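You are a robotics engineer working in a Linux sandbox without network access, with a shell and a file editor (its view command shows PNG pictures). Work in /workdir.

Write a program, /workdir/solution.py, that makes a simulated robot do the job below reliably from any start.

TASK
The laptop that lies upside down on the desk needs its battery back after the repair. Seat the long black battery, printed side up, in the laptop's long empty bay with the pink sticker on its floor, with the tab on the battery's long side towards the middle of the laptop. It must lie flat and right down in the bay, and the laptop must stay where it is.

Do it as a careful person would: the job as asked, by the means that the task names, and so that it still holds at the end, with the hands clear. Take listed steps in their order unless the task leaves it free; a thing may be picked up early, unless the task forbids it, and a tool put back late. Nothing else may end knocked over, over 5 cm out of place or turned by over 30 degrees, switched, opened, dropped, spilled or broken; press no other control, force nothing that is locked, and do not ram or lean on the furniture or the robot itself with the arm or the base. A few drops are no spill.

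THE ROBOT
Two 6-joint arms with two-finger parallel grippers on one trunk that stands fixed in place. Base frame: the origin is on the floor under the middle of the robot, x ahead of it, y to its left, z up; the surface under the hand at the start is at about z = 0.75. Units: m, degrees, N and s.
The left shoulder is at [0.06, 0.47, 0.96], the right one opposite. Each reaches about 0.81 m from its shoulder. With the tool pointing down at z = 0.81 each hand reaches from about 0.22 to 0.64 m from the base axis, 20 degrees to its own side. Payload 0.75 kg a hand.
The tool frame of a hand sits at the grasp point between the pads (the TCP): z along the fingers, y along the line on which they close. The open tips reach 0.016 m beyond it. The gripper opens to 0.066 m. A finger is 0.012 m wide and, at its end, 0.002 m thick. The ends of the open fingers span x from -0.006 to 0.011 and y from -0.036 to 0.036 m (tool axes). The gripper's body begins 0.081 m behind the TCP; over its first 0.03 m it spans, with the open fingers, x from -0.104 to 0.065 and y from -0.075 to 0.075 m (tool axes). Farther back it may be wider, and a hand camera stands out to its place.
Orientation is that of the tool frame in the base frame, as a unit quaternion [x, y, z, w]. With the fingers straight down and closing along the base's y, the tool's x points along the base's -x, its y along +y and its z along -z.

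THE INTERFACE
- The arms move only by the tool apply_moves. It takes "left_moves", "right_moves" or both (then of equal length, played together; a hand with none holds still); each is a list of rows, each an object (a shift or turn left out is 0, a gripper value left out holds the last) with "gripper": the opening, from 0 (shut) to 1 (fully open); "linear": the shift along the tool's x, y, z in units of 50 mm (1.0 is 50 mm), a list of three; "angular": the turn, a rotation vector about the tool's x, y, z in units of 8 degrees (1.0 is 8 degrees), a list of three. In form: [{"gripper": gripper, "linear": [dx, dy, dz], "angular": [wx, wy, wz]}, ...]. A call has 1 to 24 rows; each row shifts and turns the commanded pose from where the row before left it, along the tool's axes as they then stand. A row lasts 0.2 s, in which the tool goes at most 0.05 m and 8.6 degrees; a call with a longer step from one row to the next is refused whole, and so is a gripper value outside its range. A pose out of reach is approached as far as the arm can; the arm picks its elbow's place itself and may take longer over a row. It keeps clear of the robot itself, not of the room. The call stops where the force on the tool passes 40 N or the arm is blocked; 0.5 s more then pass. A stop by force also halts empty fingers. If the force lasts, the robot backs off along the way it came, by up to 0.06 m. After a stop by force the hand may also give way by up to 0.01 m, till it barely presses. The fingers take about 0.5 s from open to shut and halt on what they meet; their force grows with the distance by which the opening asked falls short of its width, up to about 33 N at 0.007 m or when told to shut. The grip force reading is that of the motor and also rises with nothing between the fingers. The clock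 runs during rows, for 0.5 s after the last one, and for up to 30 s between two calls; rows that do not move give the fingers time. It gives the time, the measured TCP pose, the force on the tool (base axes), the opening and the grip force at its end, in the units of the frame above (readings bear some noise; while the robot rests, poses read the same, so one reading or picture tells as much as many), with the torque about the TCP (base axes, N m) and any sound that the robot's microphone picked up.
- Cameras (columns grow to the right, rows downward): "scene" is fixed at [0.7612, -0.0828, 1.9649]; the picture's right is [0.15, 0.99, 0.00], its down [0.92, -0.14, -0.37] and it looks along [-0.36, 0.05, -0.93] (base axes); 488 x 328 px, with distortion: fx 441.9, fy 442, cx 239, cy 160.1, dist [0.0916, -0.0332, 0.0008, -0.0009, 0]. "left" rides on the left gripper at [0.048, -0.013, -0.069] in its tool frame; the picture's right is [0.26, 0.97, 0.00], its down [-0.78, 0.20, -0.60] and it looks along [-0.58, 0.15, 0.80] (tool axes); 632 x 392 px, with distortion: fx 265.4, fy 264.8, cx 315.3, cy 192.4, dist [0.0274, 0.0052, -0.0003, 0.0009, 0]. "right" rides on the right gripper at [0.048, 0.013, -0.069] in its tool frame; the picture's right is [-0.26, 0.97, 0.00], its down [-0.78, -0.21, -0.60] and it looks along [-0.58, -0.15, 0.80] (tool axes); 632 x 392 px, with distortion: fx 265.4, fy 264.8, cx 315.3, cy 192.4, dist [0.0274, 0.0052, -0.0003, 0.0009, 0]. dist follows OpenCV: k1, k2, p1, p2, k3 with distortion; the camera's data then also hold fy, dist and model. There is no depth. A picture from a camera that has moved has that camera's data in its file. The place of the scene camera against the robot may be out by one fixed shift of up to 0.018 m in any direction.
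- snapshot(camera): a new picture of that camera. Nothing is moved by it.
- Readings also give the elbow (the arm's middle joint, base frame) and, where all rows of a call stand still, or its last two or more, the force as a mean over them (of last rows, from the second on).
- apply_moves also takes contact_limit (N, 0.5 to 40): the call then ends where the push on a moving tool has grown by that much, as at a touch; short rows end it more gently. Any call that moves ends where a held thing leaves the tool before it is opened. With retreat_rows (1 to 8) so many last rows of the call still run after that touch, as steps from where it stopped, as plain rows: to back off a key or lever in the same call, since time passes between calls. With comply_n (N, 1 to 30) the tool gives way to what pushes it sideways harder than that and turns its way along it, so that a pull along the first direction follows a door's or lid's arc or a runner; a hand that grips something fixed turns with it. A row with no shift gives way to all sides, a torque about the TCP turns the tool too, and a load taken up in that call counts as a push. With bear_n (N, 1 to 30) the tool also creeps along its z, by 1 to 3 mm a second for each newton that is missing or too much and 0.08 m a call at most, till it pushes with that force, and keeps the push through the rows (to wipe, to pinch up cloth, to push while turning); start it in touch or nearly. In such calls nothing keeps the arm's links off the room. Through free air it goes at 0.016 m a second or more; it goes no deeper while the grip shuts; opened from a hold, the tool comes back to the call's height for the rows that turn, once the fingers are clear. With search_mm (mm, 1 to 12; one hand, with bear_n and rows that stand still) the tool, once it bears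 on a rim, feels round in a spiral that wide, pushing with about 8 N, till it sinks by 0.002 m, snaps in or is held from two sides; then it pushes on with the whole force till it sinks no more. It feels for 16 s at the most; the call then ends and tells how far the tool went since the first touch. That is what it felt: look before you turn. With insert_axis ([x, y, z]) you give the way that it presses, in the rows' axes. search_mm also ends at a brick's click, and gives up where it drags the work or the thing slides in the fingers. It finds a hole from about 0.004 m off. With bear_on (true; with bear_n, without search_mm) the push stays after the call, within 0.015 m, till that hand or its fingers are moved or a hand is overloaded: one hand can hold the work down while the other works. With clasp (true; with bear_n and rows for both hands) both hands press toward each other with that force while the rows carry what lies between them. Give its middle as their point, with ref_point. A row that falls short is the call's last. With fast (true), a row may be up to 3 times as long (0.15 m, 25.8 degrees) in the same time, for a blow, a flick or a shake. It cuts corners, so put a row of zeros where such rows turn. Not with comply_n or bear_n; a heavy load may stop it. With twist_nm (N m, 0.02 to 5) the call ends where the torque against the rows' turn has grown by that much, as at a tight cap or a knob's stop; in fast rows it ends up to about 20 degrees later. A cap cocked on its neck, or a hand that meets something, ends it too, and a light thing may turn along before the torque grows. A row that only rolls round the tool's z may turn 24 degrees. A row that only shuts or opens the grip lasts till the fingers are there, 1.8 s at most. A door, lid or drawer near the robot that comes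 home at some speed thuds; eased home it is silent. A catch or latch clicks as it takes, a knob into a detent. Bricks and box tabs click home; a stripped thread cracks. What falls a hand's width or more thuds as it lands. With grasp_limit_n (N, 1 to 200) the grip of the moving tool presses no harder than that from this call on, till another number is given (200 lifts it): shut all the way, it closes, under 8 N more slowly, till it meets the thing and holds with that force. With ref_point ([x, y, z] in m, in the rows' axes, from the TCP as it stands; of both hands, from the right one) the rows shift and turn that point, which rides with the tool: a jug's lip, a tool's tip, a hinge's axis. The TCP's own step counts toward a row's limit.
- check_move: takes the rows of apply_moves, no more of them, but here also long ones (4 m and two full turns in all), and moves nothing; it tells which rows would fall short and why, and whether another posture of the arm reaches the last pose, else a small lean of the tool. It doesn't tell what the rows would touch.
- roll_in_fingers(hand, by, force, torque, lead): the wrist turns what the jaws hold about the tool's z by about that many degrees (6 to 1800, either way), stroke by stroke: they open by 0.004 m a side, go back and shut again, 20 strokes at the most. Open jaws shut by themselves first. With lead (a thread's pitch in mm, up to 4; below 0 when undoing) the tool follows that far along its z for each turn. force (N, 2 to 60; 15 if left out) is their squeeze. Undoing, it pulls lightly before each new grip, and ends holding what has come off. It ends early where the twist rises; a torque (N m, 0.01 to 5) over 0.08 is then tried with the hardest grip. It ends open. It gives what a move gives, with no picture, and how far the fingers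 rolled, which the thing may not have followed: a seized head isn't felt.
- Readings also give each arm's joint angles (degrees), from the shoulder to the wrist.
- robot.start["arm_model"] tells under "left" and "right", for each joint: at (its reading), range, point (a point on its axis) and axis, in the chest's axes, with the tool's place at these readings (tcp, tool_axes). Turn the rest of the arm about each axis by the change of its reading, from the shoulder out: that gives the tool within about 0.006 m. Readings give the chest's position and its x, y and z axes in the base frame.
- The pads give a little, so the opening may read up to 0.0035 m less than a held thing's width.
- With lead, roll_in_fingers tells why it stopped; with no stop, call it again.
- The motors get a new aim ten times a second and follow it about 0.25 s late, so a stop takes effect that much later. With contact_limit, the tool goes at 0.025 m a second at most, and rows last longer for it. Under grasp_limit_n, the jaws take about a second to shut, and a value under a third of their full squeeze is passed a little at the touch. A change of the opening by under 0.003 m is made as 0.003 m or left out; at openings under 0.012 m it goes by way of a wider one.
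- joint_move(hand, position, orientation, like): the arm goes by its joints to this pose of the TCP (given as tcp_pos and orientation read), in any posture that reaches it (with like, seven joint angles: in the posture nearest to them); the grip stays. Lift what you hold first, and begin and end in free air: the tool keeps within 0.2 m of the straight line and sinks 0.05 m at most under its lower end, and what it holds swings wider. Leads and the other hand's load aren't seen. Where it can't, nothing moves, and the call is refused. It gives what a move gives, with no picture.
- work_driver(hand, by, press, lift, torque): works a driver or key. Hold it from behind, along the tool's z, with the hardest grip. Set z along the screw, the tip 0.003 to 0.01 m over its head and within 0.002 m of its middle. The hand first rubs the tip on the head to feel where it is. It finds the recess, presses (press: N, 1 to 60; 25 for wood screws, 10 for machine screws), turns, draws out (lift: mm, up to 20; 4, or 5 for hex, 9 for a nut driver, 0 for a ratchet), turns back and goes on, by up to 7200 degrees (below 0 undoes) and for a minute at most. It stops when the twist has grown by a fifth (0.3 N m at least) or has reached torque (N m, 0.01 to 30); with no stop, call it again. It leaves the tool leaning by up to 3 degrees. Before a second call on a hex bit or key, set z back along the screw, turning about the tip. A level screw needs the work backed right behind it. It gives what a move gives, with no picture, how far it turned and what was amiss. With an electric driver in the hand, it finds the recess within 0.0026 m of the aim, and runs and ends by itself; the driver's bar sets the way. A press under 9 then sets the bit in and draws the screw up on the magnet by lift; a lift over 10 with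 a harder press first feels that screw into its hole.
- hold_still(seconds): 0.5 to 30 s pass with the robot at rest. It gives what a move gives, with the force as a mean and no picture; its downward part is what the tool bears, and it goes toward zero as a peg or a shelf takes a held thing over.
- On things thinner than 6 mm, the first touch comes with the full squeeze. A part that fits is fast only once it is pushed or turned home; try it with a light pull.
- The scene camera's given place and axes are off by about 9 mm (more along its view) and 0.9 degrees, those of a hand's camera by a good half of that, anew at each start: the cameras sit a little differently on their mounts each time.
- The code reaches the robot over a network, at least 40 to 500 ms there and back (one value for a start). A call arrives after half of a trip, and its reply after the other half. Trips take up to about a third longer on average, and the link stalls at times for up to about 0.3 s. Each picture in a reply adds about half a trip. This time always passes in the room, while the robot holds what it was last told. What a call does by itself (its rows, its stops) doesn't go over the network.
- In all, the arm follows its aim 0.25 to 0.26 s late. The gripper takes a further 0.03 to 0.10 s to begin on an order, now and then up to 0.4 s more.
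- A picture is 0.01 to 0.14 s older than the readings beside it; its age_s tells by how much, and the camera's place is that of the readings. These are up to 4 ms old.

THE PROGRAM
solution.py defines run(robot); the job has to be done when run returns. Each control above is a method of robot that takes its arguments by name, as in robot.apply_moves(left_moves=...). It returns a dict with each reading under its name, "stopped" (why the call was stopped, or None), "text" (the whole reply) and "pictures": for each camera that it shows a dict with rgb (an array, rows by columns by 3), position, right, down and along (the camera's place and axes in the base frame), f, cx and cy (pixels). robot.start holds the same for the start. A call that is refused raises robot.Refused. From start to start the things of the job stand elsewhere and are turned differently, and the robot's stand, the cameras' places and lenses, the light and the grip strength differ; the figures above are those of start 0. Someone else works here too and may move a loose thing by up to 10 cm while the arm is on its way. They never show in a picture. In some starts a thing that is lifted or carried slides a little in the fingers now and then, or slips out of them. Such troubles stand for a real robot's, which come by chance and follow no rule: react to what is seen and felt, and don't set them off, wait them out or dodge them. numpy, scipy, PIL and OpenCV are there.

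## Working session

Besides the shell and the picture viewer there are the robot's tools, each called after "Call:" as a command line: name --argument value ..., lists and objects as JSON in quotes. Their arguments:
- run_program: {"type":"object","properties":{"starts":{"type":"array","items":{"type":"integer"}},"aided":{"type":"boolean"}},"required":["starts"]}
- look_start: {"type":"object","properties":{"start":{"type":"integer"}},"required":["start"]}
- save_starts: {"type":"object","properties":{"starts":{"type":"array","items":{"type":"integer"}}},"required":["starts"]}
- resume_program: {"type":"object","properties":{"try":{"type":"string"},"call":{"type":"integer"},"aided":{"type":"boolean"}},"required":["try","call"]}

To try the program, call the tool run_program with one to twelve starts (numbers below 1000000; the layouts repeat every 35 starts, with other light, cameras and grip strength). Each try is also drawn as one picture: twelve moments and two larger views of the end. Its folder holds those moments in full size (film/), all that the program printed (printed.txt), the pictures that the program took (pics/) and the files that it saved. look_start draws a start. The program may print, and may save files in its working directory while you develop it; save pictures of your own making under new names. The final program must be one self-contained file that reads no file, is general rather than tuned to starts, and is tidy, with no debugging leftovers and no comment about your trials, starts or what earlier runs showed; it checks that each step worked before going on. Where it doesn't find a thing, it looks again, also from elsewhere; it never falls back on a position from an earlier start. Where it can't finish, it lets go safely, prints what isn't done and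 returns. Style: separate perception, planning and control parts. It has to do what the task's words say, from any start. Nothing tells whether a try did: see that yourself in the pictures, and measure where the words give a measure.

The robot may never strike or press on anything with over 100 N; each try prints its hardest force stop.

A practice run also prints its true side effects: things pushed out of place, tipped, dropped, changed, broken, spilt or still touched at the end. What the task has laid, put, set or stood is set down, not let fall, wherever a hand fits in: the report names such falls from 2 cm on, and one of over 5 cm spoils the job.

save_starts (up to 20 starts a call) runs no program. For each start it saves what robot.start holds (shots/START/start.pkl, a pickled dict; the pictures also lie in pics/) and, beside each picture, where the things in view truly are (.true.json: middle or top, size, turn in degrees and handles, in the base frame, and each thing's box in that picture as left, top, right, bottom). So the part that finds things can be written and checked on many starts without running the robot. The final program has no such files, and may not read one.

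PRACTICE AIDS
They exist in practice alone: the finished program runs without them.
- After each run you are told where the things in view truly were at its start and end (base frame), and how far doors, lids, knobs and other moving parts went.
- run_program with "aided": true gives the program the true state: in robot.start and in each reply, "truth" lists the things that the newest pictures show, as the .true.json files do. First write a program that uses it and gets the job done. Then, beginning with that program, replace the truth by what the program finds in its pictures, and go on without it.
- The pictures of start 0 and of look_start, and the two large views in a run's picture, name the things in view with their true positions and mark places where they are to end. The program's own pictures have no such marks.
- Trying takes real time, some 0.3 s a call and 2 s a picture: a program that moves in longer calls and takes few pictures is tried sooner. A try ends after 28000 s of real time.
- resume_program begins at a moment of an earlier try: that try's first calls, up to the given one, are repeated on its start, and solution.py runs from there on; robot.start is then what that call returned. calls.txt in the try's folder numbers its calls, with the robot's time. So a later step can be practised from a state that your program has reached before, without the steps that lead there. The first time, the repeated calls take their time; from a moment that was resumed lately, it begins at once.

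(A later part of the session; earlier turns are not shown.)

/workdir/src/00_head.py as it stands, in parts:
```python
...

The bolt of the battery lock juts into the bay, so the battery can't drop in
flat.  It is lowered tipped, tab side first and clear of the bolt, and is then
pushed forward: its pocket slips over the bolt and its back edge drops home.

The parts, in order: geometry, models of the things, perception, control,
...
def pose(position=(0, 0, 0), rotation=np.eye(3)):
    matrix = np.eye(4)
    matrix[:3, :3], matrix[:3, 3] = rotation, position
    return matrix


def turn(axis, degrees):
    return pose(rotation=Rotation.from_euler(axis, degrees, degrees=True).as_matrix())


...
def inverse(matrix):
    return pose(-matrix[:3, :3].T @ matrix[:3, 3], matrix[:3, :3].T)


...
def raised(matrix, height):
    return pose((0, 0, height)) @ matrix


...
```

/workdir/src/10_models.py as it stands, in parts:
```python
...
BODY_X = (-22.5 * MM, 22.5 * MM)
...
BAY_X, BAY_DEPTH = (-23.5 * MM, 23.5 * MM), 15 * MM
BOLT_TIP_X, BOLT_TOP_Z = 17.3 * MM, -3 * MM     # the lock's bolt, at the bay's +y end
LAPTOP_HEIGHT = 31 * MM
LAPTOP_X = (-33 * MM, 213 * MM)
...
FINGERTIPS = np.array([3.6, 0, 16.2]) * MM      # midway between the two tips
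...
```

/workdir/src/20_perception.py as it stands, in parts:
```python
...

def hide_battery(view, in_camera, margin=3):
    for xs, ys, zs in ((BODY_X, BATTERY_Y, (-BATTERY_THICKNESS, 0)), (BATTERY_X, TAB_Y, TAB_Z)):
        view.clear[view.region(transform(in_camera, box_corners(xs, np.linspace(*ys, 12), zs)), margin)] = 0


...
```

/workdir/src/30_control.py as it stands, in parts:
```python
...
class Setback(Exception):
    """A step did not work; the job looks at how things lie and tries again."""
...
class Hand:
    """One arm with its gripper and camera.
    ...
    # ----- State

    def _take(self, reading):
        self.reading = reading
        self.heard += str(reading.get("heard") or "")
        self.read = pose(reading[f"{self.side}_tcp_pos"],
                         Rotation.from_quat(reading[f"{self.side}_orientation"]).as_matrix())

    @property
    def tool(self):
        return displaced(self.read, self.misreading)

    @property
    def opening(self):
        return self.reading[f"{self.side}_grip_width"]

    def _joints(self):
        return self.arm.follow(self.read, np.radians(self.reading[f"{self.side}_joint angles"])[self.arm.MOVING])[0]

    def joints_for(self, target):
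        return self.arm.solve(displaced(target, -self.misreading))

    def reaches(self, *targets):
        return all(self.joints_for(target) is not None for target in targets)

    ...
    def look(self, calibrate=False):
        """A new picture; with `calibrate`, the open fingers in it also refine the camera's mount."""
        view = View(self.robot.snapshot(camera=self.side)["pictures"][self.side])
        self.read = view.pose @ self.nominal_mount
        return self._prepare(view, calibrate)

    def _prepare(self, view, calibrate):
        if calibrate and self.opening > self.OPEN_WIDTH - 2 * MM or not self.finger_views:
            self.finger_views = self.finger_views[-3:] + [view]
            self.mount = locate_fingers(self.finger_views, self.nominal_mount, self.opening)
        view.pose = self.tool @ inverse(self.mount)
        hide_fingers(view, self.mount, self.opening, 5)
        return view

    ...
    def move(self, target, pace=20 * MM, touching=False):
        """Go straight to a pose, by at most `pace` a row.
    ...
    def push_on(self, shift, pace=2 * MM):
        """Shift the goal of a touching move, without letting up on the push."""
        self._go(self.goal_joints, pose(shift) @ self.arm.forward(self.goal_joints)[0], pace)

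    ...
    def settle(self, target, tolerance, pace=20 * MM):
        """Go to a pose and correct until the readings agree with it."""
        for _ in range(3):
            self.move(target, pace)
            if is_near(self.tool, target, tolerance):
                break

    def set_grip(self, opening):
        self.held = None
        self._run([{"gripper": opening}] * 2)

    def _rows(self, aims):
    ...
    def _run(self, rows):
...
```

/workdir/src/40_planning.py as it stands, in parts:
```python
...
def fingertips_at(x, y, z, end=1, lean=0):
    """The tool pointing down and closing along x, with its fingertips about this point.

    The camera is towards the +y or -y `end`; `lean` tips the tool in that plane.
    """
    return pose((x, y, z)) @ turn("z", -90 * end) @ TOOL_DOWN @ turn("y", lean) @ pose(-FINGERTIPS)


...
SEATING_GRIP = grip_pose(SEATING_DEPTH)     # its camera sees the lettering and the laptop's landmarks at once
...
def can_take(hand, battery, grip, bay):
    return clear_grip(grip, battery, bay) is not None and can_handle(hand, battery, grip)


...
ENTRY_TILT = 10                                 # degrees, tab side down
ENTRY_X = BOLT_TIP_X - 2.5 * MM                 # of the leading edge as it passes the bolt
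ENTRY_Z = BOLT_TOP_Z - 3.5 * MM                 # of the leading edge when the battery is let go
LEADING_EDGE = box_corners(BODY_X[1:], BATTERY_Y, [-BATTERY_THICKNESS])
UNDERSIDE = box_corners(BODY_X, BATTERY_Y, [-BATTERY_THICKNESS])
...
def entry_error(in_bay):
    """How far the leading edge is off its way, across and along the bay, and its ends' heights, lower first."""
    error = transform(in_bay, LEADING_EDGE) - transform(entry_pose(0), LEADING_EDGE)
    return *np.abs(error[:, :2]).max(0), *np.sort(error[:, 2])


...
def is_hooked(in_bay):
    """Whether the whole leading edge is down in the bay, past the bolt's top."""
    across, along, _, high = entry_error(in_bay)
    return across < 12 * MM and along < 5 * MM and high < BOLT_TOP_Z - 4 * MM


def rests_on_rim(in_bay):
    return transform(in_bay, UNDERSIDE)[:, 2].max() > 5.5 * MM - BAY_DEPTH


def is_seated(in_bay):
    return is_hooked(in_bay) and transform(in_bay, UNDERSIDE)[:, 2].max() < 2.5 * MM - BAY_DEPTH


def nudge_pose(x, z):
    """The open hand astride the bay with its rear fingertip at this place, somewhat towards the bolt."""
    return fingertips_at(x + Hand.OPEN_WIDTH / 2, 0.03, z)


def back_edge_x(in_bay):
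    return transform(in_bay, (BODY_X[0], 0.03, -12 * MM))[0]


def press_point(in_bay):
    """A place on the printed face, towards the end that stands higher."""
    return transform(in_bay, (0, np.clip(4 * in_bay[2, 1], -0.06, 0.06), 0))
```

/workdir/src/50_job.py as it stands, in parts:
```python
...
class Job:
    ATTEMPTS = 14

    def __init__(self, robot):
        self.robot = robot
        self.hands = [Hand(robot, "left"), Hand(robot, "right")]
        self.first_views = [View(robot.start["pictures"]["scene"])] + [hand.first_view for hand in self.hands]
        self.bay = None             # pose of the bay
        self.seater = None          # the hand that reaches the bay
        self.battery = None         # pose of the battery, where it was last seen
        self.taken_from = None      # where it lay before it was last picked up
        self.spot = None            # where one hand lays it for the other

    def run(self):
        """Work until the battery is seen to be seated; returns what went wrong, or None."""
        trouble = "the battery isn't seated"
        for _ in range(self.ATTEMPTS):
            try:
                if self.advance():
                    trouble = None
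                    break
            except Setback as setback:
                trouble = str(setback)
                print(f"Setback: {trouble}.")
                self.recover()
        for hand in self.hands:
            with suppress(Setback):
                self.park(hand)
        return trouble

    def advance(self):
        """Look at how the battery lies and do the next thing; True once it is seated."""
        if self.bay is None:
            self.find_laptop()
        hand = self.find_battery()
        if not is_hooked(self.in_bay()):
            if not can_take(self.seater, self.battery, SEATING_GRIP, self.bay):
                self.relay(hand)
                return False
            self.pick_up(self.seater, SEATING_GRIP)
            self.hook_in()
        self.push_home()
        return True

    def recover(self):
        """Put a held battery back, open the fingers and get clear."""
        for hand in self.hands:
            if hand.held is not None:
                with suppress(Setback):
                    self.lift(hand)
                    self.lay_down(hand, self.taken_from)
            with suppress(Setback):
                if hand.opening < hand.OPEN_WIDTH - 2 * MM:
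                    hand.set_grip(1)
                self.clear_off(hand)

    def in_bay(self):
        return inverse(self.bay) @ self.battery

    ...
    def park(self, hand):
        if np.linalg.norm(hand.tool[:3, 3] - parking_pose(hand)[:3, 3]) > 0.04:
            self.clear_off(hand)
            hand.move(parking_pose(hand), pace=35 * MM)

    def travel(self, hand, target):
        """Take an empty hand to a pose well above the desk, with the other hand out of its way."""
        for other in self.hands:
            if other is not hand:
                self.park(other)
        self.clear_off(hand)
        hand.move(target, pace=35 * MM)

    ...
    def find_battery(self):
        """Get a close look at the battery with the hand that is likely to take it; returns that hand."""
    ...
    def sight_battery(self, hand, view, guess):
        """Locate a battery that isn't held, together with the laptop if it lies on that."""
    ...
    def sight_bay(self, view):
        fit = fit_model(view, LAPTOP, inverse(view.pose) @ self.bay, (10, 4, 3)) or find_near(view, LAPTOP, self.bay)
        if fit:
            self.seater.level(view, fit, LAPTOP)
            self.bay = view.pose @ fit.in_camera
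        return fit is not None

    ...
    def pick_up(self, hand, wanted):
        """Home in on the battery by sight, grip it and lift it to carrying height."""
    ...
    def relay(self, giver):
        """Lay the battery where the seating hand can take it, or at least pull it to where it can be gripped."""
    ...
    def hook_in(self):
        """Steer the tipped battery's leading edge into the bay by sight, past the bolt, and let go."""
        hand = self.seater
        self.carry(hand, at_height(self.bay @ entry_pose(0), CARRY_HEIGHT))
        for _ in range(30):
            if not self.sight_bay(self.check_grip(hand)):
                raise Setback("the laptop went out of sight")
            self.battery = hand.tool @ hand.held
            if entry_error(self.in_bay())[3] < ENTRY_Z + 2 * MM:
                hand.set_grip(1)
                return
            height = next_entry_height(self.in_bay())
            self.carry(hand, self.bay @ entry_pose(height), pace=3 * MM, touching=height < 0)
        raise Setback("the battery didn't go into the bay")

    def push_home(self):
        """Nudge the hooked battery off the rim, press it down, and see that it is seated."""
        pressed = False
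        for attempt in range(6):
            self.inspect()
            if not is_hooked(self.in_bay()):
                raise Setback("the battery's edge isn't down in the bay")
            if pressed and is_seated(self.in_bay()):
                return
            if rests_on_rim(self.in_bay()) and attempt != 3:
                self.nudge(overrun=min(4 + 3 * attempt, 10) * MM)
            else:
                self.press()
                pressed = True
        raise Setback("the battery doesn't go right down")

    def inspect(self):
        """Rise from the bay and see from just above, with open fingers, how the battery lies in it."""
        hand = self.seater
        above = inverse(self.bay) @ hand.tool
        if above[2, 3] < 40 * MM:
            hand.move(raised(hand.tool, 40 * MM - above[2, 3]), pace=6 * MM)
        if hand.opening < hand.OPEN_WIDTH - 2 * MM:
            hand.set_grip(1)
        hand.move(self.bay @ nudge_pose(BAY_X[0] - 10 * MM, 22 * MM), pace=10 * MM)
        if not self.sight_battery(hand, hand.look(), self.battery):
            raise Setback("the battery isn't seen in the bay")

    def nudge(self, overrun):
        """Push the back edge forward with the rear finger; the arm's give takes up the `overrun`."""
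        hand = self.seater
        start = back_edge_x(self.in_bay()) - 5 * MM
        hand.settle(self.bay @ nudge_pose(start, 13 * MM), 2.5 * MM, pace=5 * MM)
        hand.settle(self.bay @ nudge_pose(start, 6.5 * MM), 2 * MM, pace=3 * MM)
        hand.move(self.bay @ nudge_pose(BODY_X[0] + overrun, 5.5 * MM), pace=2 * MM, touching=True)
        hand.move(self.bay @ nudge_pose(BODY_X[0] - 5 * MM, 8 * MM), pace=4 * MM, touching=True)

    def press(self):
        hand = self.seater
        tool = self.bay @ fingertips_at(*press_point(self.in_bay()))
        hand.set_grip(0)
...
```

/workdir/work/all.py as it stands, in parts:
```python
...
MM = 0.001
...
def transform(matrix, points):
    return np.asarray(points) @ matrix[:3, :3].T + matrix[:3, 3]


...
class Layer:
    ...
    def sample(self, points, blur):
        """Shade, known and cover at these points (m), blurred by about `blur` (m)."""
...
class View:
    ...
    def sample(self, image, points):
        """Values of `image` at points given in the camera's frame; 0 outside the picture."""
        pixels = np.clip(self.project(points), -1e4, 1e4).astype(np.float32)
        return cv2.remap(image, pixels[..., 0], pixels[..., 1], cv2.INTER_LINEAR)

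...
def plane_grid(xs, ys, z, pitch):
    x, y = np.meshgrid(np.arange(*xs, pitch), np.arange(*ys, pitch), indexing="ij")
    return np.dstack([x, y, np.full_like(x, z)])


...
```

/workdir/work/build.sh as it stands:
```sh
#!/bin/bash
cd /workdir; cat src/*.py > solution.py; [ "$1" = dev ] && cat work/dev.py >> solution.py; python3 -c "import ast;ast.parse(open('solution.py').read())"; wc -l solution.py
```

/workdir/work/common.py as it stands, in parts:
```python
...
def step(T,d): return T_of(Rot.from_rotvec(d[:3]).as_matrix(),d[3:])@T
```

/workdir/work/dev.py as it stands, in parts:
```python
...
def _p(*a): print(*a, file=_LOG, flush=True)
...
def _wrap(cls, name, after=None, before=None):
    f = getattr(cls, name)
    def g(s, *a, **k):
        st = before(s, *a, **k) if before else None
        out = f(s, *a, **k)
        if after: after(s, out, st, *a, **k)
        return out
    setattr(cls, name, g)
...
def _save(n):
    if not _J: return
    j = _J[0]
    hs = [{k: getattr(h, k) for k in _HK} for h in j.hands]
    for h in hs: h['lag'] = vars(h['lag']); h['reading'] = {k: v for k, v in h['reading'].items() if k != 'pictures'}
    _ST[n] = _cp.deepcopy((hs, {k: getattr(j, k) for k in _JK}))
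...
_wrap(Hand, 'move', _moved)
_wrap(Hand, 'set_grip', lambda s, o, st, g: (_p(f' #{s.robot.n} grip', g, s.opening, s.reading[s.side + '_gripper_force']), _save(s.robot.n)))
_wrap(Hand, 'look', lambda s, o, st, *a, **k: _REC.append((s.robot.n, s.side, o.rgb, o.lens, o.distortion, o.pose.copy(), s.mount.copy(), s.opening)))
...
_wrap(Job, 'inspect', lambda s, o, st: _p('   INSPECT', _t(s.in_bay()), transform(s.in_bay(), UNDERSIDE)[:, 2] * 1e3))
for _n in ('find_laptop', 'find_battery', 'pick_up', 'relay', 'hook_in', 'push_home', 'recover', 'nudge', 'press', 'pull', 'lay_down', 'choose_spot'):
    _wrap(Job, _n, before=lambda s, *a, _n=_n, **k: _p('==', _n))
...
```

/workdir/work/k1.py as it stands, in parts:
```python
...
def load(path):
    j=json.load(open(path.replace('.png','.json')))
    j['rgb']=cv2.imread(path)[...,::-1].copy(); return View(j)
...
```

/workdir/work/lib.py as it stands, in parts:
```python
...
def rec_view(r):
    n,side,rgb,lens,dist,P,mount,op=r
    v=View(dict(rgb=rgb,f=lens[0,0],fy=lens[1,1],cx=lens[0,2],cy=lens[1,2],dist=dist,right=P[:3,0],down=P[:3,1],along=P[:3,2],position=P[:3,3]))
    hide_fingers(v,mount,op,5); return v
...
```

View /workdir/work/tmp.png

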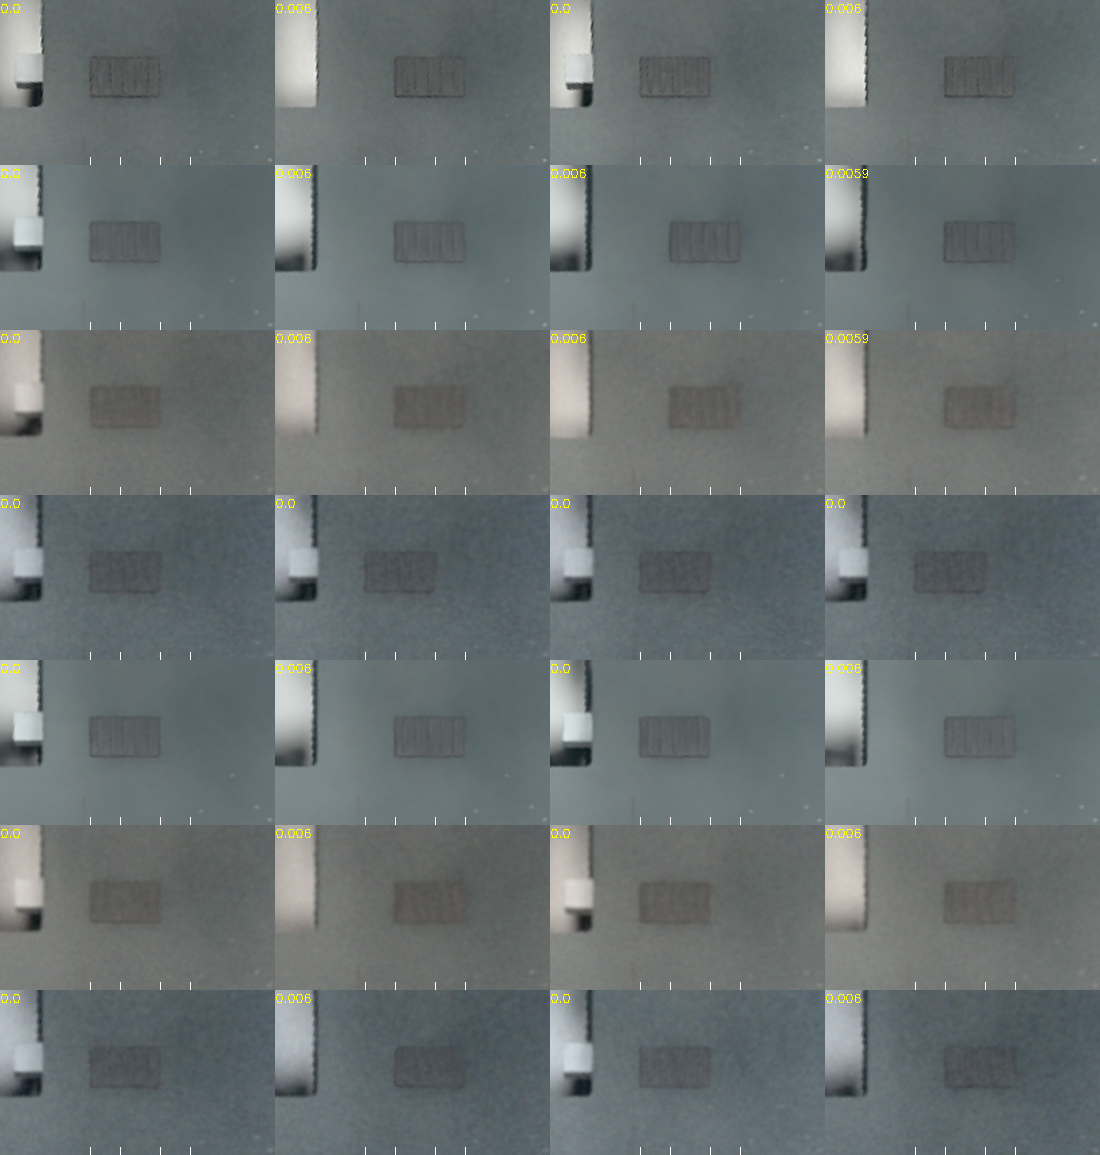

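```bash
cd /workdir/work; cat > k4.py <<'E'
from lib import *
KNOB_X, KNOB_Y, KNOB_TOP = (33*MM,47*MM),(96.5*MM,104.5*MM),1*MM
def lock_travel(view, bay_in_camera, w=(1,-0.8,-0.2)):
    pitch, rim, slack = 0.25*MM, 4*MM, 3*MM
    grid = plane_grid((KNOB_X[0]-rim-slack, KNOB_X[1]+6*MM+rim+slack),(KNOB_Y[0]-rim,KNOB_Y[1]+rim),KNOB_TOP,pitch)
    points = transform(bay_in_camera, grid)
    redness = view.sample(np.log(view.rgb+np.float32(4)) @ np.float32(w), points)
    knob = np.pad(np.ones((round(np.ptp(KNOB_X)/pitch), round(np.ptp(KNOB_Y)/pitch)), np.float32), round(rim/pitch))
    scores = cv2.matchTemplate(redness, knob[:, :redness.shape[1]], cv2.TM_CCOEFF_NORMED)[:,0]
    return scores.argmax()*pitch-slack, scores.max(), scores.min(), view.sample(view.clear,points).mean()
for f in sorted(glob.glob('/workdir/runs/02[4-7]*/knob.pkl')):
    K=pickle.load(open(f,'rb')); out=[]
    for rec,T,s in K:
        v=rec_view(rec); t,sc,lo,cl=lock_travel(v,T); out.append(f'{(t-s)*1e3:+.1f}/{sc:.2f}/{cl:.1f}')
    print(f[14:26],*out)
E
python3 k4.py
```

```text
024_start101 +0.0/0.75/1.0 +0.0/0.73/1.0 +0.0/0.74/1.0 +0.0/0.76/1.0 +0.0/0.73/1.0
024_start102 +0.0/0.77/1.0 +0.0/0.80/1.0 +0.0/0.81/1.0 +0.1/0.80/1.0 -0.1/0.81/1.0
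024_start103 +0.0/0.77/1.0 +0.0/0.78/1.0 -0.2/0.77/1.0 +0.1/0.75/1.0 -0.3/0.72/1.0
024_start104 +0.3/0.56/1.0
025_start102 +0.0/0.78/1.0 -0.2/0.80/1.0 +0.0/0.80/1.0 +0.0/0.79/1.0 +0.0/0.79/1.0 +0.0/0.80/1.0 +0.0/0.81/1.0
025_start103 +0.0/0.74/1.0 +0.0/0.79/1.0 +0.0/0.74/1.0 -0.2/0.77/1.0 +0.0/0.75/1.0 -0.3/0.79/1.0 +0.0/0.79/1.0
025_start104 +0.0/0.57/1.0 +0.0/0.67/1.0 +0.0/0.62/1.0 +0.3/0.59/1.0 +0.0/0.60/1.0 +0.3/0.68/1.0 +0.0/0.61/1.0
026_start102 +0.0/0.79/1.0 -0.2/0.80/1.0 +0.0/0.79/1.0 -0.2/0.80/1.0 +0.0/0.79/1.0 +0.0/0.80/1.0 +0.0/0.80/1.0
026_start103 +0.0/0.75/1.0 +0.0/0.77/1.0 -0.2/0.76/1.0 -0.1/0.74/1.0 -0.2/0.78/1.0 -0.2/0.76/1.0 +0.0/0.74/1.0
026_start104 +0.3/0.56/1.0 +0.0/0.65/1.0 +0.0/0.62/1.0 +0.0/0.65/1.0 -0.2/0.58/1.0 +0.3/0.58/1.0 +0.0/0.64/1.0
027_start102 +0.0/0.78/1.0 +0.0/0.81/1.0 +0.0/0.78/1.0 +0.0/0.81/1.0 +0.0/0.78/1.0 +0.0/0.81/1.0 +0.0/0.79/1.0 +0.0/0.80/1.0 +0.0/0.80/1.0
027_start103 +0.0/0.74/1.0 +0.0/0.78/1.0 +0.0/0.75/1.0 +0.0/0.78/1.0 +0.0/0.75/1.0 +0.0/0.77/1.0 +0.0/0.73/1.0 +0.0/0.80/1.0 +0.0/0.75/1.0
027_start104 +0.0/0.56/1.0 +0.0/0.64/1.0 +0.0/0.65/1.0 +0.0/0.66/1.0 +0.3/0.52/1.0 +0.0/0.64/1.0 +0.0/0.59/1.0 -0.2/0.65/1.0 +0.0/0.60/1.0
```

```bash
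cd /workdir; python3 - <<'E'
import re
def sub(path, old, new):
    s=open(path).read(); assert s.count(old)==1,(path,old,s.count(old)); open(path,'w').write(s.replace(old,new))
sub('src/00_head.py','''The bolt of the battery lock juts into the bay, so the battery can't drop in
flat.  It is lowered tipped, tab side first and clear of the bolt, and is then
pushed forward: its pocket slips over the bolt and its back edge drops home.
''','''The bolt of the battery lock juts into the bay, so the lock is slid open first.
The battery is lowered tipped, tab side first, nudged forward until its back
edge drops in, and pressed until it snaps home.  Then the lock is shut again.
If the hand that reaches the bay can't take the battery where it lies, the
other hand lays it beside the laptop.
''')
sub('src/10_models.py','''BOLT_TIP_X, BOLT_TOP_Z = 17.3 * MM, -3 * MM     # the lock's bolt, at the bay's +y end
''','''KNOB_X, KNOB_Y = (33 * MM, 47 * MM), (96.5 * MM, 104.5 * MM)    # the battery lock's knob, when shut
KNOB_HEIGHT = 1 * MM
LOCK_SHUT, LOCK_OPEN = 0.0, 6 * MM              # how far the knob is slid along x
''')
sub('src/20_perception.py','''def hide_battery(''','''def find_knob(view, bay):
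    """How far the lock's knob is slid open; None if it isn't seen.  It is faint, but redder than the shell."""
    pitch, rim, slack = 0.25 * MM, 4 * MM, 3 * MM
    area = plane_grid(np.add(KNOB_X, (-rim - slack, LOCK_OPEN + rim + slack)), np.add(KNOB_Y, (-rim, rim)),
                      KNOB_HEIGHT, pitch)
    points = transform(inverse(view.pose) @ bay, area)
    redness = np.log(view.rgb.astype(np.float32) + 4) @ np.float32((1, -0.8, -0.2))
    strip = cv2.GaussianBlur(view.sample(redness, points), (0, 0), 0.5 * MM / pitch)
    knob = np.ones([round(np.ptp(span) / pitch) for span in (KNOB_X, KNOB_Y)], np.float32)
    scores = cv2.matchTemplate(strip, np.pad(knob, round(rim / pitch))[:, :strip.shape[1]], cv2.TM_CCOEFF_NORMED)
    if scores.max() < 0.4 or view.sample(view.clear, points).mean() < 0.9:
        return None
    return scores[:, 0].argmax() * pitch - slack


def hide_battery(''')
sub('src/40_planning.py','''ENTRY_X = BOLT_TIP_X - 2.5 * MM                 # of the leading edge as it passes the bolt
ENTRY_Z = BOLT_TOP_Z - 3.5 * MM                 # of the leading edge when the battery is let go
''','''ENTRY_X = BAY_X[1] - 4.5 * MM                   # of the leading edge as it goes in
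ENTRY_Z = -6.5 * MM                             # of the leading edge when the battery is let go
''')
sub('src/40_planning.py','''    """Whether the whole leading edge is down in the bay, past the bolt's top."""
    across, along, _, high = entry_error(in_bay)
    return across < 12 * MM and along < 5 * MM and high < BOLT_TOP_Z - 4 * MM
''','''    """Whether the whole leading edge is well down in the bay."""
    across, along, _, high = entry_error(in_bay)
    return across < 14 * MM and along < 5 * MM and high < -7 * MM
''')
sub('src/40_planning.py','''    """The open hand astride the bay with its rear fingertip at this place, somewhat towards the bolt."""
    return fingertips_at(x + Hand.OPEN_WIDTH / 2, 0.03, z)
''','''    """The open hand astride the middle of the bay with its rear fingertip at this place."""
    return fingertips_at(x + Hand.OPEN_WIDTH / 2, 0, z)
''')
sub('src/40_planning.py','(BODY_X[0], 0.03, -12 * MM)','(BODY_X[0], 0, -12 * MM)')
open('src/40_planning.py','a').write('')
s=open('src/40_planning.py').read().rstrip('\n')
s+='''


# ----- The lock (poses in the bay's frame) -----------------------------------

LOCK_VIEWPOINT = fingertips_at(0.035, 0.09, 0.035)
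STROKE_WIDTHS = (16 * MM, 30 * MM, 45 * MM)     # the fingers' opening, as one of them slides the knob


def knob_pose(slid, way, height):
    """The hand tipped so that only the fingertip on the +x or -x side (`way`) comes down on the knob.

    Opening the fingers then slides the knob that way, while the arm keeps still and keeps its push.
    """
    tip = pose((np.mean(KNOB_X) + slid - 1.5 * MM, np.mean(KNOB_Y), height)) @ turn("y", 6 * way)
    return tip @ fingertips_at(-way * (STROKE_WIDTHS[0] / 2 + MM), 0, 0)


'''
open('src/40_planning.py','w').write(s)

sub('src/30_control.py','''    def set_grip(self, opening):
        self.held = None
        self._run([{"gripper": opening}] * 2)
''','''    def set_grip(self, width):
        self.held = None
        self._run([{"gripper": width / self.OPEN_WIDTH}] * 2)

    def open(self):
        if not self.is_open:
            self.set_grip(self.OPEN_WIDTH)
''')
sub('src/30_control.py','''    def _joints(self):''','''    @property
    def is_open(self):
        return self.opening > self.OPEN_WIDTH - 2 * MM

    @property
    def force(self):
        return np.linalg.norm(self.reading[f"{self.side}_ft_force"])

    def _joints(self):''')
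sub('src/30_control.py','calibrate and self.opening > self.OPEN_WIDTH - 2 * MM or','calibrate and self.is_open or')

p='src/50_job.py'
sub(p,'''    ATTEMPTS = 14

''','''    FIRM_PUSH = 33.0                # N as read, safely under the force that stops a move

''')
sub(p,'''        self.spot = None            # where one hand lays it for the other
''','''        self.spot = None            # where one hand lays it for the other
        self.snapped = False        # whether it has been heard to snap home
''')
s=open(p).read()
a=s.index('    def run(self):'); b=s.index('    def recover(self):')
s=s[:a]+'''    def run(self):
        """Do the steps in turn; returns what is left undone."""
        undone = (self.persist(self.find_laptop, 2)
                  or self.persist(lambda: self.slide_lock(LOCK_OPEN), 3)
                  or self.persist(self.seat_battery, 12))
        problems = [f"the battery isn't seated ({undone})"] if undone else []
        if self.bay is not None:
            undone = self.persist(lambda: self.slide_lock(LOCK_SHUT), 3)
            problems += [f"the battery lock isn't seen to be shut ({undone})"] if undone else []
        for hand in self.hands:
            with suppress(Setback):
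                self.park(hand)
        return problems

    def persist(self, step, attempts):
        """Try a step until it works; returns None then, else the last trouble."""
        for _ in range(attempts):
            try:
                step()
                return None
            except Setback as setback:
                trouble = str(setback)
                print(f"Setback: {trouble}.")
                self.recover()
        return trouble

    def seat_battery(self):
        """Look at how the battery lies and go on from there, until it is seen to be seated."""
        for _ in range(4):
            hand = self.find_battery()
            if not is_hooked(self.in_bay()):
                if not can_take(self.seater, self.battery, SEATING_GRIP, self.bay):
                    self.relay(hand)
                    continue
                self.pick_up(self.seater, SEATING_GRIP)
                self.hook_in()
            return self.push_home()
        raise Setback("the battery doesn't come within reach of the seating hand")

'''+s[b:]
s=s.replace('''                if hand.opening < hand.OPEN_WIDTH - 2 * MM:
                    hand.set_grip(1)
''','''                hand.open()
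''').replace('''        if hand.opening < hand.OPEN_WIDTH - 2 * MM:
            hand.set_grip(1)
''','''        hand.open()
''').replace('hand.set_grip(1)','hand.open()')
s=s.replace('by sight, past the bolt, and let go','by sight, and let go')
a=s.index('    def push_home(self):'); 
s=s[:a]+'''    def push_home(self):
        """Nudge the hooked battery off the rim, press it until it snaps, and see that it is seated."""
        presses = 0
        for attempt in range(8):
            self.inspect()
            if not is_hooked(self.in_bay()):
                raise Setback("the battery's edge isn't down in the bay")
            if is_seated(self.in_bay()) and (presses > 2 or "snap" in self.seater.heard):
                return
            if rests_on_rim(self.in_bay()) and attempt != 3:
                self.nudge(overrun=min(4 + 3 * attempt, 10) * MM)
            else:
                self.press()
                presses += 1
        raise Setback("the battery doesn't go right down")

    def withdraw(self):
        """Lift the fingertips straight off the laptop, then open them."""
        hand = self.seater
        height = transform(inverse(self.bay) @ hand.tool, FINGERTIPS)[2]
        if height < 18 * MM:
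            hand.move(raised(hand.tool, 24 * MM - height), pace=6 * MM)
        hand.open()

    def inspect(self):
        """See from just above, with open fingers, how the battery lies in the bay."""
        hand = self.seater
        self.withdraw()
        hand.move(self.bay @ nudge_pose(BAY_X[0] - 10 * MM, 22 * MM), pace=10 * MM)
        if not self.sight_battery(hand, hand.look(), self.battery):
            raise Setback("the battery isn't seen in the bay")

    def nudge(self, overrun):
        """Push the back edge forward with the rear finger; the arm's give takes up the `overrun`."""
        hand = self.seater
        start = back_edge_x(self.in_bay()) - 5 * MM
        hand.settle(self.bay @ nudge_pose(start, 13 * MM), 2.5 * MM, pace=5 * MM)
        hand.settle(self.bay @ nudge_pose(start, 6.5 * MM), 2 * MM, pace=3 * MM)
        hand.move(self.bay @ nudge_pose(BODY_X[0] + overrun, 5.5 * MM), pace=2 * MM, touching=True)
        hand.move(self.bay @ nudge_pose(BODY_X[0] - 5 * MM, 8 * MM), pace=4 * MM, touching=True)

    def press(self):
        """Press on the printed face with shut fingertips, ever harder until it snaps or the push is firm."""
        hand = self.seater
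        tool = self.bay @ fingertips_at(*press_point(self.in_bay()))
        hand.set_grip(0)
        hand.settle(raised(tool, 7 * MM), 2.5 * MM, pace=5 * MM)
        hand.heard = ""
        hand.move(raised(tool, -6 * MM), pace=2.5 * MM, touching=True)
        for _ in range(10):
            if "snap" in hand.heard or hand.force > self.FIRM_PUSH:
                break
            hand.push_on((0, 0, -2.5 * MM))

    # ----- The lock

    def slide_lock(self, goal):
        """Slide the lock's knob until it is seen to stand at `goal`."""
        hand = self.seater
        for depth in (4 * MM, 6 * MM, 9 * MM, None):
            slid = self.sight_knob()
            if abs(slid - goal) < 0.9 * MM:
                return
            if depth is None:
                raise Setback("the lock's knob doesn't slide")
            way = np.sign(goal - slid)
            hand.set_grip(STROKE_WIDTHS[0])
            hand.settle(self.bay @ knob_pose(slid, way, 7 * MM), 2 * MM, pace=5 * MM)
            hand.move(self.bay @ knob_pose(slid, way, -depth), pace=2.5 * MM, touching=True)
            for width in STROKE_WIDTHS[1:]:
                hand.set_grip(width)
            self.withdraw()

    def sight_knob(self):
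        hand = self.seater
        for offset in ((0, 0, 0), (0, -0.02, 0.01), (0.015, -0.035, 0.03)):
            hand.move(self.bay @ pose(offset) @ LOCK_VIEWPOINT)
            view = hand.look()
            if self.battery is not None:
                hide_battery(view, inverse(view.pose) @ self.battery)
            slid = find_knob(view, self.bay) if self.sight_bay(view) else None
            if slid is not None:
                return slid
        raise Setback("the lock's knob isn't seen")


def run(robot):
    problems = Job(robot).run()
    print(f"Not done: {'; '.join(problems)}." if problems else "The battery is seated and its lock is shut again.")
'''
s=s.replace('''        self.snapped = False        # whether it has been heard to snap home
''','')
open(p,'w').write(s)
E
grep -n "BOLT\|bolt\|set_grip\|ATTEMPTS" src/*.py
```

```text
src/00_head.py:3:The bolt of the battery lock juts into the bay, so the lock is slid open first.
src/30_control.py:215:    def set_grip(self, width):
src/30_control.py:221:            self.set_grip(self.OPEN_WIDTH)
src/50_job.py:207:        hand.set_grip(0)
src/50_job.py:276:        hand.set_grip(0)
src/50_job.py:346:        hand.set_grip(0)
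src/50_job.py:367:            hand.set_grip(STROKE_WIDTHS[0])
src/50_job.py:371:                hand.set_grip(width)
```

```bash
cd /workdir; python3 - <<'E'
def sub(path, old, new):
    s=open(path).read(); assert s.count(old)==1,(path,old,s.count(old)); open(path,'w').write(s.replace(old,new))
sub('src/50_job.py','''        hand = self.seater
        for offset in ((0, 0, 0),''','''        hand = self.seater
        if np.linalg.norm(transform(inverse(self.bay) @ hand.tool, FINGERTIPS)) > 0.16:
            self.travel(hand, raised(self.bay @ LOCK_VIEWPOINT, 0.05))
        for offset in ((0, 0, 0),''')
sub('work/dev.py',"for _n in ('find_laptop',","""_wrap(Job, 'sight_knob', lambda s, o, st: _p('   KNOB', round(o * 1e3, 1)))
_wrap(Hand, 'push_on', lambda s, o, st, *a, **k: (_p(f' #{s.robot.n} push_on', s.reading[s.side + '_ft_force'], transform(inverse(_J[0].bay) @ s.tool, FINGERTIPS) * 1e3), _save(s.robot.n)))
for _n in ('slide_lock', 'find_laptop',""")
sub('work/dev.py',"_p(f' #{s.robot.n} grip', g,","_p(f' #{s.robot.n} grip', round(g * 1e3),")
E
cat > work/sum.sh <<'E'
#!/bin/bash
# short summary of runs: sum.sh 028
for d in /workdir/runs/$1_*; do echo "## $(basename $d): $(grep '^==\|SETBACK\|KNOB\|heard\|INSPECT\|STOPPED\|Traceback' $d/dev.txt | sed -e 's/^== find_battery/fb/; s/^== find_laptop/fl/; s/^== //; s/ *NOTE heard: /♪/; s/ *KNOB /K/; s/ *INSPECT \(\[[^]]*\]\).*/I\1/; s/  */ /g' | tr '\n' ' ') | $(tail -1 $d/printed.txt)"; done
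E
chmod +x work/sum.sh; work/build.sh dev
```

```text
1560 solution.py
```

Call:
run_program --starts '[35,36,37,38]' --aided true

```text
start 35: the program ran to its end; ended at 157 s after 106 calls; force stops 0; side effects: none; picture: runs/028_start35/film.png
truly, at the start (base frame, m): laptop battery middle [0.452, -0.169, 0.759], turned -61.0 degrees; battery bay top [0.43, 0.127, 0.766], turned -90.0 degrees; memory clip on the battery side middle [0.48, 0.17, 0.777], slid to 0.0 (shut 0.0, open 0.004); battery lock slider middle [0.461, 0.225, 0.777], slid to 0.0 (shut 0.0, open 0.006); blue memory module middle [0.515, 0.159, 0.775], turned -90.0 degrees; laptop middle [0.52, 0.167, 0.771], turned -90.0 degrees; laptop lid middle [0.52, 0.167, 0.754], turned to -0.0 degrees (shut 0.0, open 130.0); white antenna wire middle [0.574, 0.162, 0.782]; black antenna wire middle [0.578, 0.165, 0.782]; cross head screwdriver middle [0.523, -0.35, 0.758], turned -90.0 degrees
truly, at the end (base frame, m): laptop battery middle [0.435, 0.127, 0.775], turned -90.0 degrees; battery bay top [0.43, 0.127, 0.766], turned -90.0 degrees; battery lock slider middle [0.461, 0.225, 0.777], slid to 0.0 (shut 0.0, open 0.006); cross head screwdriver middle [0.523, -0.35, 0.758], turned -90.0 degrees; memory clip on the battery side middle [0.48, 0.17, 0.777], slid to 0.0 (shut 0.0, open 0.004); laptop middle [0.52, 0.167, 0.771], turned -90.0 degrees; brown notebook cover middle [0.636, -0.436, 0.765], turned to -0.0 degrees (shut 0.0, open 180.0); brown notebook middle [0.636, -0.435, 0.761], turned -78.0 degrees; blue memory module middle [0.515, 0.159, 0.775], turned -90.0 degrees; laptop lid middle [0.52, 0.167, 0.754], turned to -0.0 degrees (shut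 0.0, open 130.0); white antenna wire middle [0.574, 0.162, 0.782]; black antenna wire middle [0.578, 0.165, 0.782]; green notebook cover middle [0.689, -0.486, 0.757], turned to -0.0 degrees (shut 0.0, open 180.0); green notebook middle [0.689, -0.485, 0.753], turned -94.0 degrees
truly, parts that move: memory clip on the battery side slides from 0 (shut) to 4 (open) mm: 0 at the start, 0 to 0 on the way, 0 at the end; battery lock slider slides from 0 (shut) to 6 (open) mm: 0 at the start, 0 to 6 on the way, 0 at the end; laptop lid turns from 0 (shut) to 130 (open) degrees: -0 at the start, -0 to -0 on the way, -0 at the end; brown notebook cover turns from 0 (shut) to 180 (open) degrees: -0 at the start, -0 to -0 on the way, -0 at the end; green notebook cover turns from 0 (shut) to 180 (open) degrees: -0 at the start, -0 to -0 on the way, -0 at the end; memory clip on the disk side slides from 0 (shut) to 4 (open) mm: 0 at the start, 0 to 0 on the way, 0 at the end
Setback: the battery has been moved.
Setback: the battery slipped out of the fingers.
The battery is seated and its lock is shut again.

start 36: the program ran to its end; ended at 325 s after 198 calls; force stops 0; side effects: none; picture: runs/028_start36/film.png
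truly, at the start (base frame, m): laptop battery middle [0.462, -0.143, 0.759], turned -124.0 degrees; battery bay top [0.38, 0.128, 0.766], turned -90.0 degrees; case screw middle [0.356, 0.011, 0.777], turned -90.0 degrees; memory clip on the battery side middle [0.43, 0.17, 0.777], slid to 0.0 (shut 0.0, open 0.004); battery lock slider middle [0.411, 0.225, 0.777], slid to 0.0 (shut 0.0, open 0.006); blue memory module middle [0.465, 0.16, 0.775], turned -90.0 degrees; laptop middle [0.47, 0.168, 0.771], turned -90.0 degrees; laptop lid middle [0.47, 0.167, 0.754], turned to -0.0 degrees (shut 0.0, open 130.0); white antenna wire middle [0.524, 0.162, 0.782]; black antenna wire middle [0.528, 0.165, 0.782]; cross head screwdriver middle [0.474, -0.35, 0.758], turned -90.0 degrees; usb charger middle [0.654, -0.238, 0.764], turned 124.0 degrees; white usb plug middle [0.692, -0.213, 0.764], turned 124.0 degrees
truly, at the end (base frame, m): laptop battery middle [0.385, 0.127, 0.775], turned -90.0 degrees; battery bay top [0.38, 0.127, 0.766], turned -90.0 degrees; cross head screwdriver middle [0.474, -0.35, 0.758], turned -90.0 degrees; battery lock slider middle [0.411, 0.225, 0.777], slid to 0.0 (shut 0.0, open 0.006); brown notebook cover middle [0.586, -0.435, 0.765], turned to -0.0 degrees (shut 0.0, open 180.0); brown notebook middle [0.586, -0.435, 0.761], turned -78.0 degrees; memory clip on the battery side middle [0.43, 0.17, 0.777], slid to 0.0 (shut 0.0, open 0.004); laptop middle [0.47, 0.167, 0.771], turned -90.0 degrees; blue memory module middle [0.465, 0.159, 0.775], turned -90.0 degrees; laptop lid middle [0.47, 0.167, 0.754], turned to -0.0 degrees (shut 0.0, open 130.0); white antenna wire middle [0.524, 0.162, 0.782]; black antenna wire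 middle [0.528, 0.165, 0.782]; green notebook cover middle [0.639, -0.485, 0.757], turned to -0.0 degrees (shut 0.0, open 180.0); green notebook middle [0.639, -0.485, 0.753], turned -94.0 degrees
truly, parts that move: memory clip on the battery side slides from 0 (shut) to 4 (open) mm: 0 at the start, 0 to 0 on the way, 0 at the end; battery lock slider slides from 0 (shut) to 6 (open) mm: 0 at the start, 0 to 6 on the way, 0 at the end; laptop lid turns from 0 (shut) to 130 (open) degrees: -0 at the start, -0 to -0 on the way, -0 at the end; brown notebook cover turns from 0 (shut) to 180 (open) degrees: -0 at the start, -0 to -0 on the way, -0 at the end; green notebook cover turns from 0 (shut) to 180 (open) degrees: -0 at the start, -0 to -0 on the way, -0 at the end; memory clip on the disk side slides from 0 (shut) to 4 (open) mm: 0 at the start, 0 to 0 on the way, 0 at the end
Setback: the battery went out of sight.
Setback: the battery didn't go into the bay.
The battery is seated and its lock is shut again.

start 37: the program ran to its end; ended at 181 s after 107 calls; force stops 0; side effects: none; picture: runs/028_start37/film.png
truly, at the start (base frame, m): laptop battery middle [0.433, -0.12, 0.759], turned 23.0 degrees; battery bay top [0.48, 0.128, 0.766], turned -90.0 degrees; battery lock slider middle [0.511, 0.225, 0.777], slid to 0.0 (shut 0.0, open 0.006); memory clip on the battery side middle [0.53, 0.17, 0.777], slid to 0.0 (shut 0.0, open 0.004); blue memory module middle [0.565, 0.16, 0.775], turned -90.0 degrees; laptop middle [0.57, 0.168, 0.771], turned -90.0 degrees; laptop lid middle [0.57, 0.167, 0.754], turned to -0.0 degrees (shut 0.0, open 130.0); cross head screwdriver middle [0.574, -0.35, 0.758], turned -90.0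 degrees; white antenna wire middle [0.624, 0.162, 0.782]; black antenna wire middle [0.628, 0.165, 0.782]; usb charger middle [0.754, -0.238, 0.764], turned 124.0 degrees; white usb plug middle [0.792, -0.213, 0.764], turned 124.0 degrees
truly, at the end (base frame, m): laptop battery middle [0.486, 0.127, 0.775], turned -90.0 degrees; battery bay top [0.481, 0.127, 0.766], turned -90.0 degrees; battery lock slider middle [0.512, 0.225, 0.777], slid to -0.0 (shut 0.0, open 0.006); cross head screwdriver middle [0.574, -0.35, 0.758], turned -90.0 degrees; memory clip on the battery side middle [0.531, 0.17, 0.777], slid to 0.0 (shut 0.0, open 0.004); laptop middle [0.571, 0.167, 0.771], turned -90.0 degrees; blue memory module middle [0.566, 0.159, 0.775], turned -90.0 degrees; brown notebook cover middle [0.686, -0.435, 0.765], turned to -0.0 degrees (shut 0.0, open 180.0); brown notebook middle [0.686, -0.435, 0.761], turned -78.0 degrees; laptop lid middle [0.57, 0.167, 0.754], turned to -0.0 degrees (shut 0.0, open 130.0)
truly, parts that move: battery lock slider slides from 0 (shut) to 6 (open) mm: 0 at the start, 0 to 6 on the way, -0 at the end; memory clip on the battery side slides from 0 (shut) to 4 (open) mm: 0 at the start, 0 to 0 on the way, 0 at the end; laptop lid turns from 0 (shut) to 130 (open) degrees: -0 at the start, -0 to -0 on the way, -0 at the end; brown notebook cover turns from 0 (shut) to 180 (open) degrees: -0 at the start, -0 to -0 on the way, -0 at the end; memory clip on the disk side slides from 0 (shut) to 4 (open) mm: 0 at the start, 0 to 0 on the way, 0 at the end
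The battery is seated and its lock is shut again.

start 38: the program ran to its end; ended at 536 s after 270 calls; force stops 0; side effects: none; picture: runs/028_start38/film.png
truly, at the start (base frame, m): laptop battery middle [0.45, -0.111, 0.759], turned 10.0 degrees; battery bay top [0.38, 0.178, 0.766], turned -90.0 degrees; memory clip on the battery side middle [0.43, 0.22, 0.777], slid to 0.0 (shut 0.0, open 0.004); battery lock slider middle [0.411, 0.275, 0.777], slid to 0.0 (shut 0.0, open 0.006); blue memory module middle [0.465, 0.21, 0.775], turned -90.0 degrees; laptop middle [0.47, 0.218, 0.771], turned -90.0 degrees; memory clip on the disk side middle [0.5, 0.22, 0.777], slid to 0.0 (shut 0.0, open 0.004); case screw middle [0.356, 0.061, 0.777], turned -90.0 degrees; white antenna wire middle [0.524, 0.212, 0.782]; laptop lid middle [0.47, 0.217, 0.754], turned to -0.0 degrees (shut 0.0, open 130.0); black antenna wire middle [0.528, 0.215, 0.782]; cross head screwdriver middle [0.474, -0.3, 0.758], turned -90.0 degrees; usb charger middle [0.654, -0.188, 0.764], turned 124.0 degrees; crumpled tissue middle [0.717, 0.115, 0.76]
truly, at the end (base frame, m): laptop battery middle [0.32, 0.066, 0.769], turned -86.0 degrees; battery bay top [0.38, 0.177, 0.766], turned -90.0 degrees; battery lock slider middle [0.411, 0.275, 0.777], slid to 0.0 (shut 0.0, open 0.006); cross head screwdriver middle [0.474, -0.3, 0.758], turned -90.0 degrees; memory clip on the battery side middle [0.43, 0.22, 0.777], slid to 0.0 (shut 0.0, open 0.004); laptop middle [0.47, 0.217, 0.771], turned -90.0 degrees; blue memory module middle [0.465, 0.209, 0.775], turned -90.0 degrees; brown notebook cover middle [0.586, -0.385, 0.765], turned to -0.0 degrees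 (shut 0.0, open 180.0); brown notebook middle [0.586, -0.385, 0.761], turned -78.0 degrees; laptop lid middle [0.47, 0.217, 0.754], turned to -0.0 degrees (shut 0.0, open 130.0); white antenna wire middle [0.525, 0.212, 0.782]; black antenna wire middle [0.529, 0.215, 0.782]; green notebook cover middle [0.639, -0.435, 0.757], turned to -0.0 degrees (shut 0.0, open 180.0); green notebook middle [0.639, -0.435, 0.753], turned -94.0 degrees
truly, parts that move: memory clip on the battery side slides from 0 (shut) to 4 (open) mm: 0 at the start, 0 to 0 on the way, 0 at the end; battery lock slider slides from 0 (shut) to 6 (open) mm: 0 at the start, 0 to 6 on the way, 0 at the end; memory clip on the disk side slides from 0 (shut) to 4 (open) mm: 0 at the start, 0 to 0 on the way, 0 at the end; laptop lid turns from 0 (shut) to 130 (open) degrees: -0 at the start, -0 to -0 on the way, -0 at the end; brown notebook cover turns from 0 (shut) to 180 (open) degrees: -0 at the start, -0 to -0 on the way, -0 at the end; green notebook cover turns from 0 (shut) to 180 (open) degrees: -0 at the start, -0 to -0 on the way, -0 at the end
Setback: the battery slipped out of the fingers.
Setback: the battery slipped out of the fingers.
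Setback: the laptop went out of sight.
Setback: the battery slipped out of the fingers.
Setback: the battery slipped out of the fingers.
Setback: the battery went out of sight.
Setback: the battery wasn't found.
Setback: the battery wasn't found.
Setback: the battery went out of sight.
Setback: the battery went out of sight.
Setback: the battery went out of sight.
Setback: the battery wasn't found.
Not done: the battery isn't seated (the battery wasn't found).
```

```bash
cd /workdir; work/sum.sh 028
```

```text
## 028_start35: fl slide_lock K-0.3 ♪click K5.8 fb relay choose_spot pick_up !! SETBACK the battery has been moved recover fb relay pick_up lay_down  STOPPED stopped in row 20 (right hand): the held thing left the tool; the commanded pose is now the measured one !! SETBACK the battery slipped out of the fingers recover fb pick_up hook_in push_home I[ 0.7 -0.9 3.9 -0.1 0.3 -0.1] press ♪snap I[-0. -0.1 4. -0.1 0.3 -0. ] slide_lock K5.8 ♪click K-0.3  | The battery is seated and its lock is shut again.
## 028_start36: fl slide_lock K-0.3 ♪click K5.8 fb relay choose_spot pick_up !! SETBACK the battery went out of sight recover fb relay pick_up lay_down fb pick_up hook_in !! SETBACK the battery didn't go into the bay recover lay_down fb pick_up hook_in push_home I[-0.1 -0.3 3.6 0. 0. 0.5] press ♪snap I[-0.1 -0. 4.3 -0.2 0.2 0.4] slide_lock K5.8 ♪click K-0.3  | The battery is seated and its lock is shut again.
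## 028_start37: fl slide_lock K0.0 ♪click K5.8 fb relay choose_spot pick_up lay_down fb pick_up hook_in push_home I[-1.1 -0.1 8.5 -0.2 9.4 0.1] nudge I[ 0.2 -0.1 3.8 -0.1 0.7 -0.2] press ♪snap I[ 0. -0.1 3.7 0.1 0.2 -0. ] slide_lock K5.8 ♪click K-0.3  | The battery is seated and its lock is shut again.
## 028_start38: fl slide_lock K-0.3 ♪click K5.8 fb relay choose_spot pick_up lay_down  STOPPED stopped in row 7 (right hand): the held thing left the tool; the commanded pose is now the measured one !! SETBACK the battery slipped out of the fingers recover fb relay pick_up lay_down fb pick_up  STOPPED stopped in row 5 (left hand): the held thing left the tool; the commanded pose is now the measured one !! SETBACK the battery slipped out of the fingers recover fb pick_up hook_in !! SETBACK the laptop went out of sight recover lay_down fb pick_up  STOPPED stopped in row 5 (left hand): the held thing left the tool; the commanded pose is now the measured one !! SETBACK the battery slipped out of the fingers recover fb pick_up hook_in  STOPPED stopped in row 8 (left hand): the held thing left the tool; the commanded pose is now the measured one !! SETBACK the battery slipped out of the fingers recover fb pick_up !! SETBACK the battery went out of sight recover fb !! SETBACK the battery wasn't found recover fb !! SETBACK the battery wasn't found recover fb pick_up !! SETBACK the battery went out of sight recover fb pick_up !! SETBACK the battery went out of sight recover fb pick_up !! SETBACK the battery went out of sight recover fb !! SETBACK the battery wasn't found recover slide_lock K5.8 ♪click K-0.3  | Not done: the battery isn't seated (the battery wasn't found).
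```

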